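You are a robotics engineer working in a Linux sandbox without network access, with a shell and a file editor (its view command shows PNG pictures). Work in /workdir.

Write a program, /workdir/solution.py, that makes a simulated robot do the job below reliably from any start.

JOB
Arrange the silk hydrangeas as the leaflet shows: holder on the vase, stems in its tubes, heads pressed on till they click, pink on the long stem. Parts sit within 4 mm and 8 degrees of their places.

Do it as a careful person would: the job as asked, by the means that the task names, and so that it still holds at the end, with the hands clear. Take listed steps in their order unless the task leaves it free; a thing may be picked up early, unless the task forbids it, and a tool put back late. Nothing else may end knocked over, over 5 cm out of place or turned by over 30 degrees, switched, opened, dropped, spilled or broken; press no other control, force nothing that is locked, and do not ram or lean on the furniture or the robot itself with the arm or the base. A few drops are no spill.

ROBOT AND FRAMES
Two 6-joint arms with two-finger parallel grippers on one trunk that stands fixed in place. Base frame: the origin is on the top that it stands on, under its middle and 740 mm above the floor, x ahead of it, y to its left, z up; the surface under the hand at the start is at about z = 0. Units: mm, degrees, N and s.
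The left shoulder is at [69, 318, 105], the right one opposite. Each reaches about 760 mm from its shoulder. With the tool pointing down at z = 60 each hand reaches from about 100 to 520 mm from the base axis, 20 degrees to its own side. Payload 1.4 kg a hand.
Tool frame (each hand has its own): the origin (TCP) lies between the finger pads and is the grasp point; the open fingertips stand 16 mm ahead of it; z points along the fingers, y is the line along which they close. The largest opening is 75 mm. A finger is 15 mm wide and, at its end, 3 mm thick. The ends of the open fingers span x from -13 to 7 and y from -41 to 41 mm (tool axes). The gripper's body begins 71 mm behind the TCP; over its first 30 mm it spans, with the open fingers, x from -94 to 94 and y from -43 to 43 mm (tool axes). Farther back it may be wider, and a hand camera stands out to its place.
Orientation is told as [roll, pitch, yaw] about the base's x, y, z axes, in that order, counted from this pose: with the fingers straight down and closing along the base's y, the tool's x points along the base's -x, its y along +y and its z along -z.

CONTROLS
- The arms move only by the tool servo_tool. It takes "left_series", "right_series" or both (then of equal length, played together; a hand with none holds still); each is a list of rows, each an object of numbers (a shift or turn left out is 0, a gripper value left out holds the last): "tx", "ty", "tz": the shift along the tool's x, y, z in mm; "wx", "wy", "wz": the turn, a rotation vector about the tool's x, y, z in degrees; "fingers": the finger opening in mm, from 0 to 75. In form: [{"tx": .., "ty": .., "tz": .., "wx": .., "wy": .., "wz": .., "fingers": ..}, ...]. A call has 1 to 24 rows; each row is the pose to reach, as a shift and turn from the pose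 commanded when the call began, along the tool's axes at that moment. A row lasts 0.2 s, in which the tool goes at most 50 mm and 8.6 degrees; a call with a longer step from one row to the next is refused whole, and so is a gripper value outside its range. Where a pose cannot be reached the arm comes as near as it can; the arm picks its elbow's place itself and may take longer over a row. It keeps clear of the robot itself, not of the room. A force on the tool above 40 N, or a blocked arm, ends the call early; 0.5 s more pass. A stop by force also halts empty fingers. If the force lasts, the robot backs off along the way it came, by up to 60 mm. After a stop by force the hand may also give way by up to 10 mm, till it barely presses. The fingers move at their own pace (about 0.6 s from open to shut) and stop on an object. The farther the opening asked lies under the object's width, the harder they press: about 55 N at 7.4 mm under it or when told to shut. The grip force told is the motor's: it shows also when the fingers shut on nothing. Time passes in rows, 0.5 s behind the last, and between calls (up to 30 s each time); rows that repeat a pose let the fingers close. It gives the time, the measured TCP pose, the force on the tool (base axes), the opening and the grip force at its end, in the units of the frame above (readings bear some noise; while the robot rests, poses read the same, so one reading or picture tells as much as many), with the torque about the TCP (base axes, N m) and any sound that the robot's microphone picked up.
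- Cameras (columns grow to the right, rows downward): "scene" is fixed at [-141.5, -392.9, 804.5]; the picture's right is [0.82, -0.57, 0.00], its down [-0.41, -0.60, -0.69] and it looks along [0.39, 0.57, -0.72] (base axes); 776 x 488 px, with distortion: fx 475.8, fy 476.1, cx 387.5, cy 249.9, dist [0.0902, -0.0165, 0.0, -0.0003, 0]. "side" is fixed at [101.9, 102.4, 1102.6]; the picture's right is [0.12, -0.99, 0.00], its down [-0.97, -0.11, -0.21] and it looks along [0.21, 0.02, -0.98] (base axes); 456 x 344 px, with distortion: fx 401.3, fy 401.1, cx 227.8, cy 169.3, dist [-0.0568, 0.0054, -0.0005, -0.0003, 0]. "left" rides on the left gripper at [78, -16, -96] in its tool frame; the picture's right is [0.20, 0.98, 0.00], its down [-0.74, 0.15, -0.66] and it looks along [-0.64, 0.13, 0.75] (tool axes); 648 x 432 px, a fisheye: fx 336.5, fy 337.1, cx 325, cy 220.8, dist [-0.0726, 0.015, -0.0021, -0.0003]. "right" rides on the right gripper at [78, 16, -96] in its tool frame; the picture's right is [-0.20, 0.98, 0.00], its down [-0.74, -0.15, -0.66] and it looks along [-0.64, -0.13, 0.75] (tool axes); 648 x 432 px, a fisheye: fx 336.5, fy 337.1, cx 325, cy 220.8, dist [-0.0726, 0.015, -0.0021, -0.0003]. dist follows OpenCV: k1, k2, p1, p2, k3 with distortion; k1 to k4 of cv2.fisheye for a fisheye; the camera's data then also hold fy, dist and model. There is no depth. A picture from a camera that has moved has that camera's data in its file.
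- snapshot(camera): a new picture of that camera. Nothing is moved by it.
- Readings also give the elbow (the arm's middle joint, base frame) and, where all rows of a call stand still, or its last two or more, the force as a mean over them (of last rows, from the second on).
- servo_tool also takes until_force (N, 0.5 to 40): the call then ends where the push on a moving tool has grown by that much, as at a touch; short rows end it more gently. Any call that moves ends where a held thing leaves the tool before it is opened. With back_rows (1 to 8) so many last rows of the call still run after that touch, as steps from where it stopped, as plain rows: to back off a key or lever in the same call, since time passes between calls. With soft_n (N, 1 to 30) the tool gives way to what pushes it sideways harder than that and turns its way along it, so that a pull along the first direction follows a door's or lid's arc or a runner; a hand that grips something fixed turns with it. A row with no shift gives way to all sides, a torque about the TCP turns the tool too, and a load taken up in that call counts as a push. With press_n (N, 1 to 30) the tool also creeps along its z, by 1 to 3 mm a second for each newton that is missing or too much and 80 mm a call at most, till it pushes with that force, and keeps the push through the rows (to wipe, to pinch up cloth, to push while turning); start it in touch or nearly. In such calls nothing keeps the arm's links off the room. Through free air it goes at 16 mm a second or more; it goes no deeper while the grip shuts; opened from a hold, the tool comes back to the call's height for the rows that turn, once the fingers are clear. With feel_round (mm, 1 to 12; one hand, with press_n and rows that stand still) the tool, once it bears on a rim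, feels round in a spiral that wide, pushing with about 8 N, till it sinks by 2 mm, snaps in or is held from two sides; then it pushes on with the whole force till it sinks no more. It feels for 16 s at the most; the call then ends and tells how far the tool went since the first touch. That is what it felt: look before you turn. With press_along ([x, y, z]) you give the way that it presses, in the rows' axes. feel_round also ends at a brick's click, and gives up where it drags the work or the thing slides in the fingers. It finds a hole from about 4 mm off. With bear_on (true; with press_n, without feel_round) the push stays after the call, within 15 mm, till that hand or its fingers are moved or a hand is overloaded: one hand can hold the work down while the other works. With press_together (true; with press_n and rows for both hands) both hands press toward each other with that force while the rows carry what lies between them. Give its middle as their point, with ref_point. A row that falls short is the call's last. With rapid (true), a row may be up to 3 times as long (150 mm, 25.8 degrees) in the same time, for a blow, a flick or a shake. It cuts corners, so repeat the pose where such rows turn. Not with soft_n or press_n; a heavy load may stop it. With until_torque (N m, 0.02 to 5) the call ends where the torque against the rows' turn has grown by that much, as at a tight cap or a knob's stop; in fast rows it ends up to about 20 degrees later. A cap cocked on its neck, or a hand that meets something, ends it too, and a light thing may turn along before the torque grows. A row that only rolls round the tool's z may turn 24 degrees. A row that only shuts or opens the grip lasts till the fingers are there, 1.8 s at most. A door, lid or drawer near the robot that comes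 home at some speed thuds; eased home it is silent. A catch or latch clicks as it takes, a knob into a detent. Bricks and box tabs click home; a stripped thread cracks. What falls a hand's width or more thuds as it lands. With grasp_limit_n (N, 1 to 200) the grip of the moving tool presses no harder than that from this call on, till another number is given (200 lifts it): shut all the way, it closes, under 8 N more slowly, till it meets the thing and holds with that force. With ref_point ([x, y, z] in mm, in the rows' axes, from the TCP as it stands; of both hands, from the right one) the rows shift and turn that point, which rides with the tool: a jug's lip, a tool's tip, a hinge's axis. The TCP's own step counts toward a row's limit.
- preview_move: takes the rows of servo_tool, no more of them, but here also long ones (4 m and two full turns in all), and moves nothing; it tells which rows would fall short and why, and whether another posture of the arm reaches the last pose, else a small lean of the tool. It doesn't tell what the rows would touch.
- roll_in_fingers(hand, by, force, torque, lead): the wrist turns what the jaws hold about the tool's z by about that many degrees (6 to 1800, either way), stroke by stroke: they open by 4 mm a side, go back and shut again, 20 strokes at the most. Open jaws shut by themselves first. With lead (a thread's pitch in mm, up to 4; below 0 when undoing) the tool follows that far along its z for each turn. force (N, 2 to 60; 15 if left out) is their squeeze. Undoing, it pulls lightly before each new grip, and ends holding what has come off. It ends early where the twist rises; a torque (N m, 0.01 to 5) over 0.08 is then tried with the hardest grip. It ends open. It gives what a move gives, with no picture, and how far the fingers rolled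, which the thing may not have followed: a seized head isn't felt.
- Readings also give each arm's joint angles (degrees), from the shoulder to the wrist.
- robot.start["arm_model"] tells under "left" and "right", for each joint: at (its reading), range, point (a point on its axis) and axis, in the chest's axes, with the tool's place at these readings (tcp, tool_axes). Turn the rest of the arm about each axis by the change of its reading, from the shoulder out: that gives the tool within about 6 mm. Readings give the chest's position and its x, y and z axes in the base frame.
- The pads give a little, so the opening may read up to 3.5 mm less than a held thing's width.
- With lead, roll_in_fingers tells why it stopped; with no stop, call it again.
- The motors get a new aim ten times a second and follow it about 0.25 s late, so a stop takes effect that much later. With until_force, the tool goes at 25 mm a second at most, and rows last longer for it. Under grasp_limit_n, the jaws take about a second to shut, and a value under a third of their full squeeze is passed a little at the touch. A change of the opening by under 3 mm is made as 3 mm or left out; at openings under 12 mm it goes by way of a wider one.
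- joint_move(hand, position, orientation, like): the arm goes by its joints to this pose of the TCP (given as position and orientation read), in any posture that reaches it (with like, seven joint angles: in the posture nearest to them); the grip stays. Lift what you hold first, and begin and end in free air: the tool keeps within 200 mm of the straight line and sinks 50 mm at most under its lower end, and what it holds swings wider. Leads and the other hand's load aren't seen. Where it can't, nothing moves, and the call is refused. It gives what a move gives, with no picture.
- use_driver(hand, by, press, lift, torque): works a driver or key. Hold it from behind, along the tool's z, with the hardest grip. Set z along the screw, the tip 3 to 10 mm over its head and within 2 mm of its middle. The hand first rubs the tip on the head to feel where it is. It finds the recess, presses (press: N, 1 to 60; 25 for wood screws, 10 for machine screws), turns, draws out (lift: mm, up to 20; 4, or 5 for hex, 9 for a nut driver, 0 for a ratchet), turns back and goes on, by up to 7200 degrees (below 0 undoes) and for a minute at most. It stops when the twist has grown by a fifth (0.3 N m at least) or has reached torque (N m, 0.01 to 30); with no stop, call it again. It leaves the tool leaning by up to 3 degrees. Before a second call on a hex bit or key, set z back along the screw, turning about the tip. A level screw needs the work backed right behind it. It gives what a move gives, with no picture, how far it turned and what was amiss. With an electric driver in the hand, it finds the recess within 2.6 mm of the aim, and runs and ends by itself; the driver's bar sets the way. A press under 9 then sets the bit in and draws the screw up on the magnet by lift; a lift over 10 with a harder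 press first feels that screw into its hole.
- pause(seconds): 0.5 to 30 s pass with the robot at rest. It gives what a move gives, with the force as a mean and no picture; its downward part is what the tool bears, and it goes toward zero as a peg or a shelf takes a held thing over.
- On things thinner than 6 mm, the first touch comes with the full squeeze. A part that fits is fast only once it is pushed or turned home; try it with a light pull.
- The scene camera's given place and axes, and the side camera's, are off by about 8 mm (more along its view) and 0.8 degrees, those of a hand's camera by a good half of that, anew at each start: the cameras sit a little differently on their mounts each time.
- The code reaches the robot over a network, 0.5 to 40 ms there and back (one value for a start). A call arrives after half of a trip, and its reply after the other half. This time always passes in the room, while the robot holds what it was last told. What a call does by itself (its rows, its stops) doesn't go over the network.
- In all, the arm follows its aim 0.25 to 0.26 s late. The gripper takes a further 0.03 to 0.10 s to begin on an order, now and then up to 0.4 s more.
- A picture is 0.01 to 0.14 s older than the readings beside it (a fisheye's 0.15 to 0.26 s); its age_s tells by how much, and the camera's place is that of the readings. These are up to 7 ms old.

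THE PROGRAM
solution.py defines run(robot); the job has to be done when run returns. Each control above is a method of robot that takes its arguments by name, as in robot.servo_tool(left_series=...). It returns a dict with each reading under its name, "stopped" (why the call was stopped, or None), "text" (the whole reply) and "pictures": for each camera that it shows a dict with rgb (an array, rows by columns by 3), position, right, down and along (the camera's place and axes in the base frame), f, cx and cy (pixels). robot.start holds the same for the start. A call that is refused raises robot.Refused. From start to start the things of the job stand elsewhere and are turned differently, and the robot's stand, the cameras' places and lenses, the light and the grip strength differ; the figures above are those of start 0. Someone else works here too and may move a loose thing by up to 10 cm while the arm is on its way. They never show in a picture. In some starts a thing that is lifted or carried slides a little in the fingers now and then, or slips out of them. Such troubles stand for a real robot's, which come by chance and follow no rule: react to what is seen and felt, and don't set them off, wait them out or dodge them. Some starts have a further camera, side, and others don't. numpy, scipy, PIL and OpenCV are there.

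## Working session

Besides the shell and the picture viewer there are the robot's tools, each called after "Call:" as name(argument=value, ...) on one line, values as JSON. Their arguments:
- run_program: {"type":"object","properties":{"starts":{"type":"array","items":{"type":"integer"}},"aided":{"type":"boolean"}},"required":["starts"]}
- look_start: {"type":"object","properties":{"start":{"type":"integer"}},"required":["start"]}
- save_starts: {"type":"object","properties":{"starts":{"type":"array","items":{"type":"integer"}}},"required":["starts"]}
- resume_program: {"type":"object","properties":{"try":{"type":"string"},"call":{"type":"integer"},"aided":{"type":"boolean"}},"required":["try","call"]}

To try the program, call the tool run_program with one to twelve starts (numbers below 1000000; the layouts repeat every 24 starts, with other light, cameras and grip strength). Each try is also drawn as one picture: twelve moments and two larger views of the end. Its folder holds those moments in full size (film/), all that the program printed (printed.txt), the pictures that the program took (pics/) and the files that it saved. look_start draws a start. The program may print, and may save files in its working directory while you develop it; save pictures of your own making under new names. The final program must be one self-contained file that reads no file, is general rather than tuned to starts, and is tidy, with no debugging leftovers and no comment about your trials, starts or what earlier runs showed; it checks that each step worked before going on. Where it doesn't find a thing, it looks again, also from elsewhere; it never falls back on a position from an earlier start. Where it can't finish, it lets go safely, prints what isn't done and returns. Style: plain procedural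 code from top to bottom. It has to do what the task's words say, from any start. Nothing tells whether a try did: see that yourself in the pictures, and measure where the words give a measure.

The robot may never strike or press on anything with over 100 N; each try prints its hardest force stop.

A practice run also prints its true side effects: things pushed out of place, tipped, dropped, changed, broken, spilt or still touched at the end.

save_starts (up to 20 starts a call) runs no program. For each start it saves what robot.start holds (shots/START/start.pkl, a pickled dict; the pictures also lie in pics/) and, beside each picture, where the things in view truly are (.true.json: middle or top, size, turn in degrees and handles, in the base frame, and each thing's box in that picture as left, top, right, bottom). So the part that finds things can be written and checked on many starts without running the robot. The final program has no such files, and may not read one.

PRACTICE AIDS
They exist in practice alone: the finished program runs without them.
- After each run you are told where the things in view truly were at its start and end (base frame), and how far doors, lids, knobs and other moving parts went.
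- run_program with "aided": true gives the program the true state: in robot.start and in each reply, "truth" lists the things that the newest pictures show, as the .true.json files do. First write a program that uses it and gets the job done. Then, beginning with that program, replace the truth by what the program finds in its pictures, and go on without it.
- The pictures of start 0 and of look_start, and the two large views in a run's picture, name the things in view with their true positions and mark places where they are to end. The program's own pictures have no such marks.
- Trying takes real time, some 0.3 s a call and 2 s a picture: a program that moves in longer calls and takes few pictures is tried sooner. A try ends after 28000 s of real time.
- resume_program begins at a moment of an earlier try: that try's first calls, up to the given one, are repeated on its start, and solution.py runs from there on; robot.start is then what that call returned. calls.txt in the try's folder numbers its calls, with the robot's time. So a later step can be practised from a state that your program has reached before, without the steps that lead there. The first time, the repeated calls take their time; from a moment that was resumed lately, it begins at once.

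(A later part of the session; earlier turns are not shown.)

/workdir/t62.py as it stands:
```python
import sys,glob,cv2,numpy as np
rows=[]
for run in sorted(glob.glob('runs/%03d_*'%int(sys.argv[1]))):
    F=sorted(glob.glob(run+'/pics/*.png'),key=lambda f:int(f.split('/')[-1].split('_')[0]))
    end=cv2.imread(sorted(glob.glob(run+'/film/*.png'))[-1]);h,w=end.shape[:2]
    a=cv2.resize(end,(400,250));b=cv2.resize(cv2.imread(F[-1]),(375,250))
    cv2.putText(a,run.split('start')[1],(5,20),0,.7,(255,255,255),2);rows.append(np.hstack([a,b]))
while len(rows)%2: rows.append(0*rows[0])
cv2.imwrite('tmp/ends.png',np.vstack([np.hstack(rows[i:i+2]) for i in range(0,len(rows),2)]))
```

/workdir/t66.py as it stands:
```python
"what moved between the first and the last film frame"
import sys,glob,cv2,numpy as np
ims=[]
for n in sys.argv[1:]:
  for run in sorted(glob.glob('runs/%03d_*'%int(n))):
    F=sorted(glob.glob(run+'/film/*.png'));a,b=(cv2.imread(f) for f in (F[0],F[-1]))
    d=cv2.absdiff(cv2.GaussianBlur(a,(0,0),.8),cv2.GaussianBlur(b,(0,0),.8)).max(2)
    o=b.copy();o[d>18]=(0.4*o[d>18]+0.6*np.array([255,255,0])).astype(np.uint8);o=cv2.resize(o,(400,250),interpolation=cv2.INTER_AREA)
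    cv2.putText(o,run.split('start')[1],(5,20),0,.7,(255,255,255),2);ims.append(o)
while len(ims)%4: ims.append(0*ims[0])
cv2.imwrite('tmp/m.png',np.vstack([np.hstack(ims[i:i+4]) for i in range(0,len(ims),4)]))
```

View /workdir/tmp/ends.png

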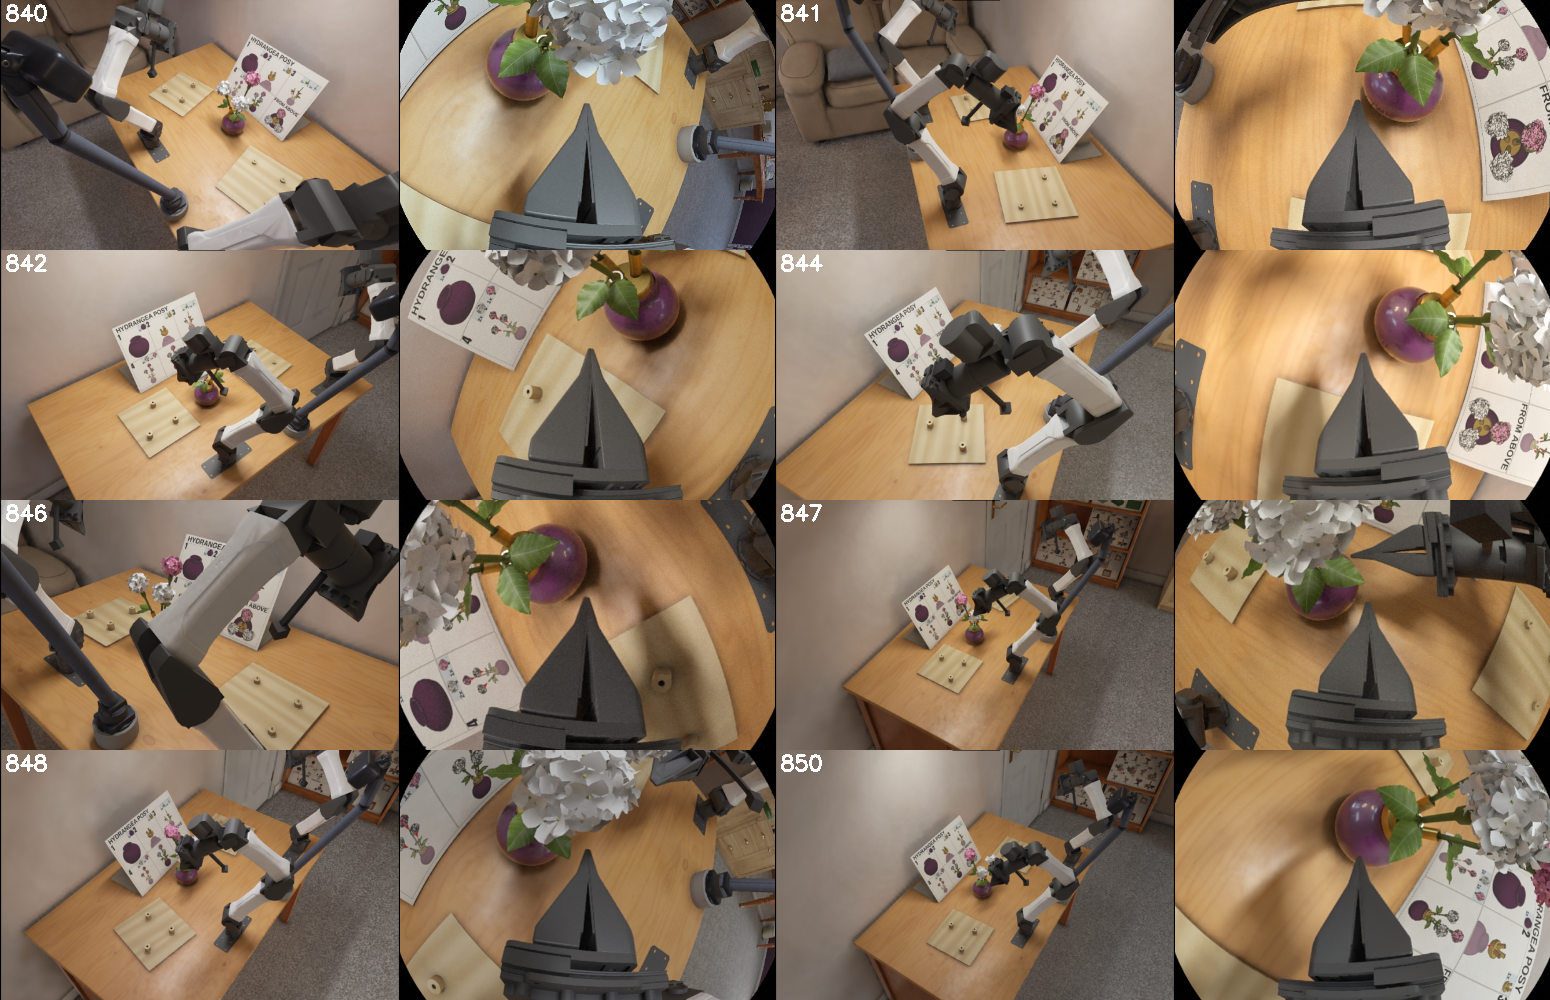

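View /workdir/tmp/m.png

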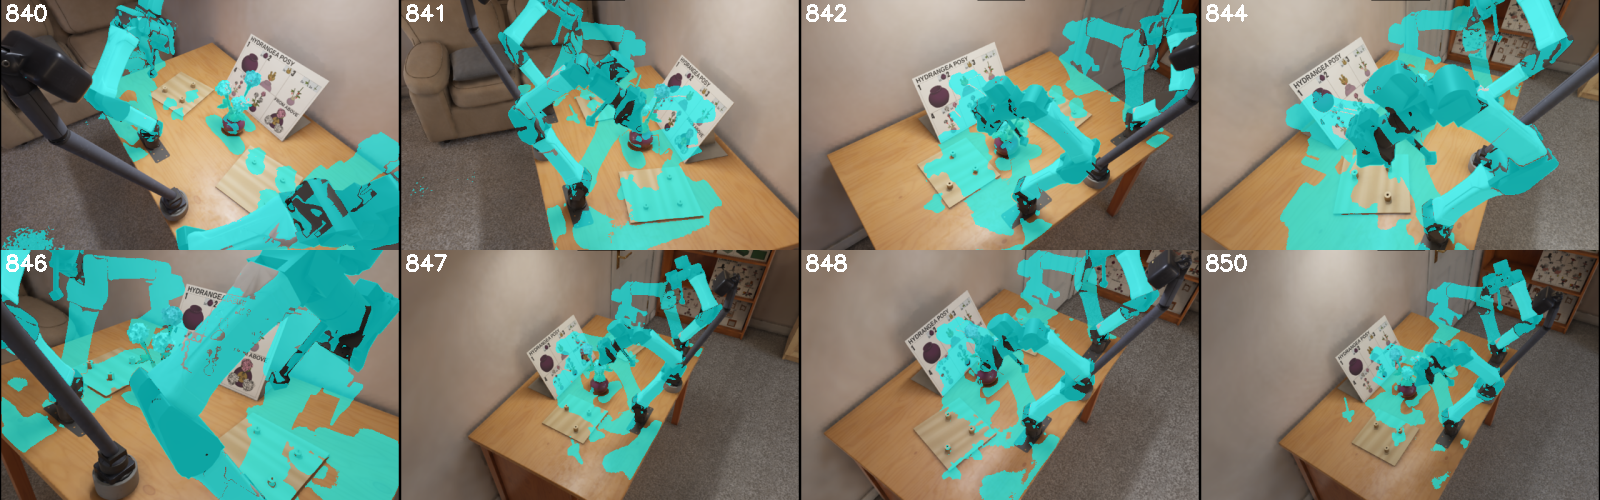

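Call:
run_program(starts=[853,854,855,856,857,859,860,861], aided=false)

```text
start 853: the program ran to its end; ended at 1675 s after 1119 calls; force stops 0; side effects: none; picture: runs/036_start853/film.png
truly, at the start (base frame, mm): posy vase middle [376.0, -93.0, 40.0], turned -36.0 degrees; stem holder middle [262.0, -414.0, 35.0], turned 149.0 degrees; long flower stem middle [491.0, 230.0, 34.0], turned 108.0 degrees; short flower stem middle [236.0, 234.0, 29.0], turned -169.0 degrees; short flower stem middle [193.0, 198.0, 20.0], turned 155.0 degrees; hydrangea head middle [285.0, -509.0, 56.0], turned -90.0 degrees; hydrangea head middle [405.0, -385.0, 56.0], turned -90.0 degrees; hydrangea head middle [405.0, -510.0, 56.0], turned -90.0 degrees; parts board middle [332.0, 208.0, 17.0], turned -99.0 degrees; parts board middle [345.0, -445.0, 15.0], turned -90.0 degrees; leaflet middle [612.0, -103.0, 133.0], turned -92.0 degrees
truly, at the end (base frame, mm): posy vase middle [376.0, -93.0, 40.0], turned -36.0 degrees; stem holder middle [376.0, -93.0, 97.0], turned -89.0 degrees; long flower stem middle [430.0, -95.0, 151.0], turned -3.0 degrees; short flower stem middle [353.0, -51.0, 133.0], turned 118.0 degrees; short flower stem middle [353.0, -135.0, 133.0], turned -116.0 degrees; hydrangea head middle [444.0, -93.0, 244.0], turned 41.0 degrees; hydrangea head middle [350.0, -142.0, 210.0], turned -41.0 degrees; hydrangea head middle [348.0, -45.0, 210.0], turned 24.0 degrees; parts board middle [345.0, -445.0, 15.0], turned -90.0 degrees; parts board middle [332.0, 208.0, 17.0], turned -99.0 degrees
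The posy is finished.

start 854: the program ran to its end; ended at 2065 s after 1345 calls; force stops 0; side effects: none; picture: runs/036_start854/film.png
truly, at the start (base frame, mm): posy vase middle [349.0, 178.0, 40.0], turned 166.0 degrees; stem holder middle [211.0, -138.0, 31.0], turned -163.0 degrees; long flower stem middle [383.0, 370.0, 38.0], turned 167.0 degrees; short flower stem middle [199.0, 307.0, 19.0], turned -81.0 degrees; short flower stem middle [271.0, 432.0, 27.0], turned -83.0 degrees; hydrangea head middle [298.0, -158.0, 56.0], turned -88.0 degrees; hydrangea head middle [413.0, -29.0, 56.0], turned -88.0 degrees; hydrangea head middle [418.0, -154.0, 56.0], turned -88.0 degrees; parts board middle [355.0, 423.0, 17.0], turned -87.0 degrees; parts board middle [356.0, -91.0, 15.0], turned -88.0 degrees; leaflet middle [625.0, 179.0, 133.0], turned -90.0 degrees
truly, at the end (base frame, mm): posy vase middle [349.0, 178.0, 40.0], turned 166.0 degrees; stem holder middle [349.0, 178.0, 97.0], turned -90.0 degrees; long flower stem middle [403.0, 177.0, 151.0], turned 0.0 degrees; short flower stem middle [325.0, 220.0, 133.0], turned 120.0 degrees; short flower stem middle [325.0, 136.0, 133.0], turned -116.0 degrees; hydrangea head middle [417.0, 178.0, 245.0], turned -82.0 degrees; hydrangea head middle [322.0, 129.0, 210.0], turned -30.0 degrees; hydrangea head middle [321.0, 226.0, 210.0], turned -44.0 degrees; parts board middle [355.0, 423.0, 17.0], turned -87.0 degrees
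truly, parts that move: hall door lever turns from 0 (shut) to 40 (open) degrees: -0 at the start, -0 to -0 on the way, -0 at the end
The posy is finished.

start 855: the program ran to its end; ended at 1730 s after 1136 calls; force stops 0; side effects: none; picture: runs/036_start855/film.png
truly, at the start (base frame, mm): posy vase middle [376.0, -86.0, 40.0], turned 98.0 degrees; stem holder middle [194.0, -314.0, 27.0], turned -137.0 degrees; long flower stem middle [447.0, 97.0, 14.0], turned 93.0 degrees; short flower stem middle [327.0, 371.0, 24.0], turned -57.0 degrees; short flower stem middle [292.0, 161.0, 24.0], turned 125.0 degrees; hydrangea head middle [299.0, -435.0, 56.0], turned -87.0 degrees; hydrangea head middle [412.0, -303.0, 56.0], turned -87.0 degrees; hydrangea head middle [419.0, -428.0, 56.0], turned -87.0 degrees; parts board middle [327.0, 279.0, 17.0], turned -86.0 degrees; parts board middle [355.0, -367.0, 15.0], turned -87.0 degrees; leaflet middle [619.0, -27.0, 133.0], turned -92.0 degrees
truly, at the end (base frame, mm): posy vase middle [376.0, -86.0, 40.0], turned 98.0 degrees; stem holder middle [375.0, -86.0, 97.0], turned -92.0 degrees; long flower stem middle [430.0, -88.0, 151.0], turned 1.0 degrees; short flower stem middle [356.0, -42.0, 134.0], turned 112.0 degrees; short flower stem middle [350.0, -127.0, 133.0], turned -118.0 degrees; hydrangea head middle [444.0, -88.0, 244.0], turned -49.0 degrees; hydrangea head middle [346.0, -134.0, 210.0], turned -55.0 degrees; hydrangea head middle [350.0, -37.0, 210.0], turned -69.0 degrees; parts board middle [355.0, -367.0, 15.0], turned -87.0 degrees; parts board middle [327.0, 279.0, 17.0], turned -86.0 degrees
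The posy is finished.

start 856: the program ran to its end; ended at 2201 s after 1445 calls; force stops 0; side effects: none; picture: runs/036_start856/film.png
truly, at the start (base frame, mm): posy vase middle [331.0, 212.0, 40.0], turned 146.0 degrees; stem holder middle [268.0, -35.0, 35.0], turned -168.0 degrees; long flower stem middle [506.0, 325.0, 31.0], turned -22.0 degrees; short flower stem middle [213.0, 458.0, 21.0], turned -26.0 degrees; short flower stem middle [317.0, 330.0, 19.0], turned -41.0 degrees; hydrangea head middle [284.0, -217.0, 56.0], turned -81.0 degrees; hydrangea head middle [382.0, -74.0, 56.0], turned -81.0 degrees; hydrangea head middle [402.0, -197.0, 56.0], turned -81.0 degrees; parts board middle [332.0, -143.0, 15.0], turned -81.0 degrees; parts board middle [356.0, 485.0, 17.0], turned -94.0 degrees; leaflet middle [619.0, 211.0, 133.0], turned -92.0 degrees
truly, at the end (base frame, mm): posy vase middle [331.0, 212.0, 40.0], turned 146.0 degrees; stem holder middle [331.0, 213.0, 97.0], turned -88.0 degrees; long flower stem middle [385.0, 212.0, 151.0], turned -2.0 degrees; short flower stem middle [306.0, 171.0, 133.0], turned -120.0 degrees; short flower stem middle [305.0, 253.0, 134.0], turned 127.0 degrees; hydrangea head middle [399.0, 214.0, 244.0], turned -86.0 degrees; hydrangea head middle [302.0, 260.0, 210.0], turned -109.0 degrees; hydrangea head middle [304.0, 164.0, 210.0], turned 3.0 degrees; parts board middle [356.0, 485.0, 17.0], turned -94.0 degrees; parts board middle [332.0, -143.0, 15.0], turned -81.0 degrees
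truly, parts that move: hall door lever turns from 0 (shut) to 40 (open) degrees: -0 at the start, -0 to -0 on the way, -0 at the end
The posy is finished.

start 857: the program ran to its end; ended at 1760 s after 1139 calls; force stops 0; side effects: none; picture: runs/036_start857/film.png
truly, at the start (base frame, mm): posy vase middle [367.0, 179.0, 40.0], turned 24.0 degrees; stem holder middle [230.0, -91.0, 35.0], turned -71.0 degrees; long flower stem middle [430.0, 485.0, 38.0], turned -73.0 degrees; short flower stem middle [151.0, 538.0, 19.0], turned -157.0 degrees; short flower stem middle [159.0, 331.0, 19.0], turned 159.0 degrees; hydrangea head middle [269.0, -171.0, 56.0], turned -83.0 degrees; hydrangea head middle [374.0, -33.0, 56.0], turned -83.0 degrees; hydrangea head middle [388.0, -157.0, 56.0], turned -83.0 degrees; parts board middle [356.0, 465.0, 17.0], turned -87.0 degrees; parts board middle [321.0, -99.0, 15.0], turned -83.0 degrees; leaflet middle [629.0, 175.0, 133.0], turned -90.0 degrees
truly, at the end (base frame, mm): posy vase middle [367.0, 179.0, 40.0], turned 24.0 degrees; stem holder middle [367.0, 180.0, 97.0], turned 30.0 degrees; long flower stem middle [422.0, 180.0, 151.0], turned 4.0 degrees; short flower stem middle [345.0, 222.0, 134.0], turned 116.0 degrees; short flower stem middle [340.0, 140.0, 133.0], turned -124.0 degrees; hydrangea head middle [435.0, 181.0, 244.0], turned -54.0 degrees; hydrangea head middle [339.0, 228.0, 210.0], turned -121.0 degrees; hydrangea head middle [338.0, 132.0, 210.0], turned -82.0 degrees; parts board middle [356.0, 465.0, 17.0], turned -87.0 degrees
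truly, parts that move: hall door lever turns from 0 (shut) to 40 (open) degrees: -0 at the start, -0 to -0 on the way, -0 at the end
The posy is finished.

start 859: the program ran to its end; ended at 1828 s after 1142 calls; force stops 0; side effects: none; picture: runs/036_start859/film.png
truly, at the start (base frame, mm): posy vase middle [340.0, -54.0, 40.0], turned -101.0 degrees; stem holder middle [298.0, -260.0, 35.0], turned 122.0 degrees; long flower stem middle [396.0, 415.0, 38.0], turned 116.0 degrees; short flower stem middle [243.0, 155.0, 21.0], turned 44.0 degrees; short flower stem middle [325.0, 238.0, 29.0], turned 135.0 degrees; hydrangea head middle [298.0, -426.0, 56.0], turned -83.0 degrees; hydrangea head middle [401.0, -288.0, 56.0], turned -83.0 degrees; hydrangea head middle [417.0, -412.0, 56.0], turned -83.0 degrees; parts board middle [320.0, 307.0, 17.0], turned -86.0 degrees; parts board middle [349.0, -354.0, 15.0], turned -83.0 degrees; leaflet middle [609.0, 4.0, 133.0], turned -90.0 degrees
truly, at the end (base frame, mm): posy vase middle [340.0, -54.0, 40.0], turned -101.0 degrees; stem holder middle [340.0, -53.0, 97.0], turned 148.0 degrees; long flower stem middle [395.0, -58.0, 151.0], turned -6.0 degrees; short flower stem middle [319.0, -10.0, 134.0], turned 117.0 degrees; short flower stem middle [313.0, -93.0, 133.0], turned -124.0 degrees; hydrangea head middle [409.0, -57.0, 244.0], turned 48.0 degrees; hydrangea head middle [316.0, -4.0, 210.0], turned -118.0 degrees; hydrangea head middle [310.0, -100.0, 210.0], turned -18.0 degrees; parts board middle [320.0, 307.0, 17.0], turned -86.0 degrees; parts board middle [349.0, -354.0, 15.0], turned -83.0 degrees
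The posy is finished.

start 860: the program ran to its end; ended at 1788 s after 1193 calls; force stops 0; side effects: none; picture: runs/036_start860/film.png
truly, at the start (base frame, mm): posy vase middle [371.0, 172.0, 40.0], turned 30.0 degrees; stem holder middle [194.0, -136.0, 27.0], turned 174.0 degrees; long flower stem middle [399.0, 483.0, 38.0], turned 95.0 degrees; short flower stem middle [190.0, 557.0, 19.0], turned 103.0 degrees; short flower stem middle [290.0, 299.0, 20.0], turned -89.0 degrees; hydrangea head middle [287.0, -203.0, 56.0], turned -91.0 degrees; hydrangea head middle [408.0, -80.0, 56.0], turned -91.0 degrees; hydrangea head middle [407.0, -205.0, 56.0], turned -91.0 degrees; parts board middle [369.0, 461.0, 17.0], turned -88.0 degrees; parts board middle [348.0, -139.0, 15.0], turned -91.0 degrees; leaflet middle [629.0, 202.0, 133.0], turned -90.0 degrees
truly, at the end (base frame, mm): posy vase middle [371.0, 172.0, 40.0], turned 30.0 degrees; stem holder middle [371.0, 172.0, 97.0], turned -89.0 degrees; long flower stem middle [425.0, 171.0, 151.0], turned 0.0 degrees; short flower stem middle [347.0, 130.0, 134.0], turned -118.0 degrees; short flower stem middle [347.0, 214.0, 133.0], turned 122.0 degrees; hydrangea head middle [439.0, 173.0, 244.0], turned -103.0 degrees; hydrangea head middle [342.0, 219.0, 210.0], turned -73.0 degrees; hydrangea head middle [345.0, 123.0, 210.0], turned -37.0 degrees; parts board middle [369.0, 461.0, 17.0], turned -88.0 degrees; parts board middle [348.0, -139.0, 15.0], turned -91.0 degrees
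truly, parts that move: hall door lever turns from 0 (shut) to 40 (open) degrees: -0 at the start, -0 to -0 on the way, -0 at the end
Trying again: the white head does not go in.
The posy is finished.

start 861: the program ran to its end; ended at 2231 s after 1409 calls; force stops 0; side effects: none; picture: runs/036_start861/film.png
truly, at the start (base frame, mm): posy vase middle [365.0, -76.0, 40.0], turned -35.0 degrees; stem holder middle [190.0, -200.0, 27.0], turned 6.0 degrees; long flower stem middle [530.0, 112.0, 31.0], turned 11.0 degrees; short flower stem middle [172.0, 389.0, 19.0], turned 127.0 degrees; short flower stem middle [268.0, 240.0, 27.0], turned 95.0 degrees; hydrangea head middle [291.0, -354.0, 56.0], turned -91.0 degrees; hydrangea head middle [413.0, -232.0, 56.0], turned -91.0 degrees; hydrangea head middle [411.0, -357.0, 56.0], turned -91.0 degrees; parts board middle [358.0, 270.0, 17.0], turned -91.0 degrees; parts board middle [352.0, -290.0, 15.0], turned -91.0 degrees; leaflet middle [635.0, -51.0, 133.0], turned -91.0 degrees
truly, at the end (base frame, mm): posy vase middle [365.0, -76.0, 40.0], turned -35.0 degrees; stem holder middle [364.0, -76.0, 97.0], turned 33.0 degrees; long flower stem middle [419.0, -77.0, 151.0], turned -1.0 degrees; short flower stem middle [339.0, -35.0, 134.0], turned 120.0 degrees; short flower stem middle [343.0, -120.0, 133.0], turned -113.0 degrees; hydrangea head middle [432.0, -74.0, 244.0], turned 2.0 degrees; hydrangea head middle [340.0, -126.0, 210.0], turned -104.0 degrees; hydrangea head middle [333.0, -31.0, 210.0], turned -112.0 degrees; parts board middle [352.0, -290.0, 15.0], turned -91.0 degrees; parts board middle [358.0, 270.0, 17.0], turned -91.0 degrees
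Trying again: the short stem lies badly in the fingers.
The posy is finished.
```

```bash
cd /workdir && python t62.py 036 && python t66.py 036 && cmp solution.py tmp/v3.py && cmp solution.py runs/036_start861/solution.py && echo same && grep -nE "open\(|pickle|truth|imwrite|np\.save|np\.load" solution.py; cat runs/03[456]_*/printed.txt | sort | uniq -c
```

```text
same
     24 The posy is finished.
      6 Trying again: the fingers missed the short stem.
      2 Trying again: the holder is not where it should be.
      1 Trying again: the left arm has no free way.
      1 Trying again: the long stem lies badly in the fingers.
      1 Trying again: the short stem does not go in.
      1 Trying again: the short stem has moved.
      1 Trying again: the short stem has slipped in the fingers.
      1 Trying again: the short stem lies badly in the fingers.
      3 Trying again: the white head does not go in.
```

View /workdir/tmp/ends.png

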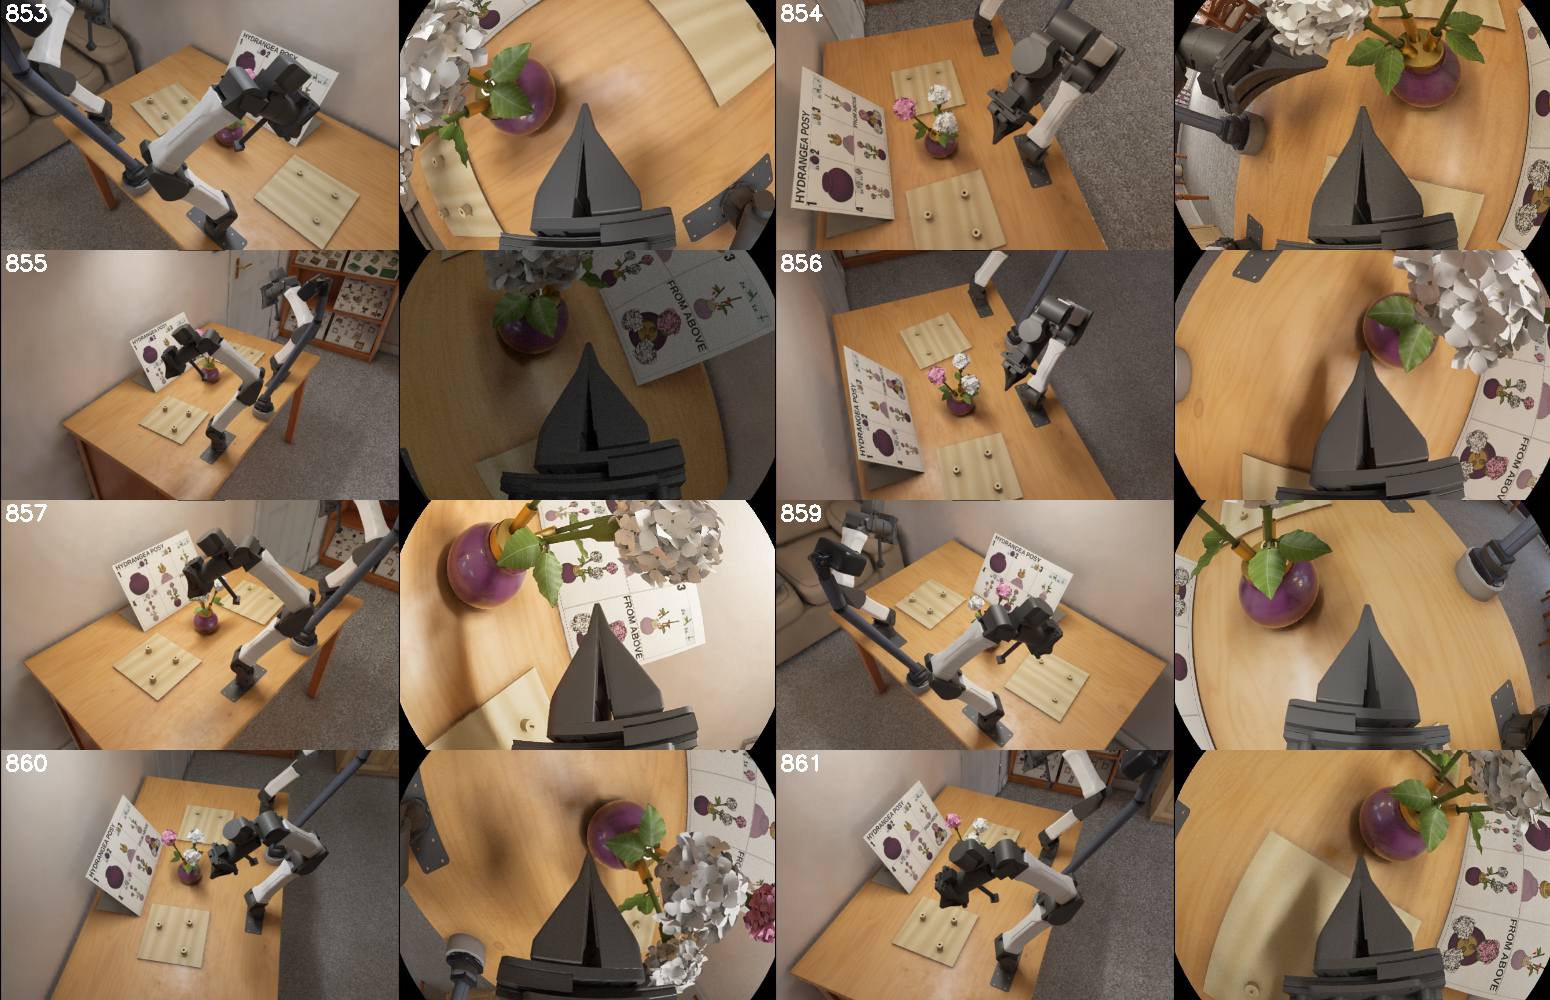

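View /workdir/tmp/m.png

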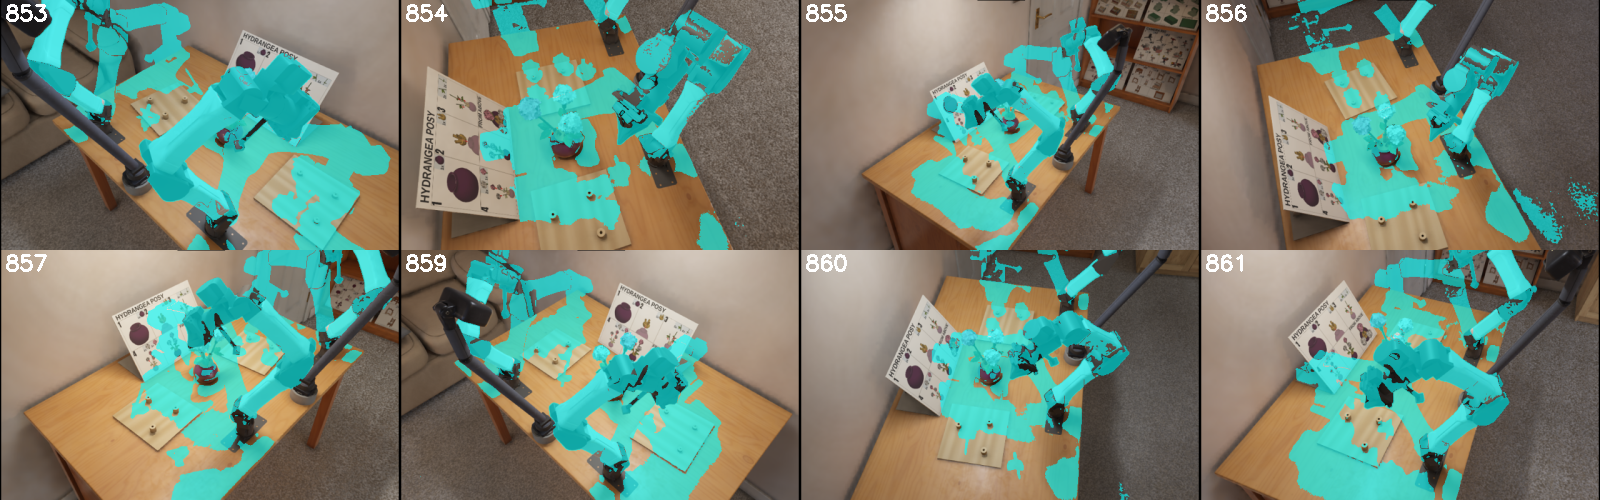

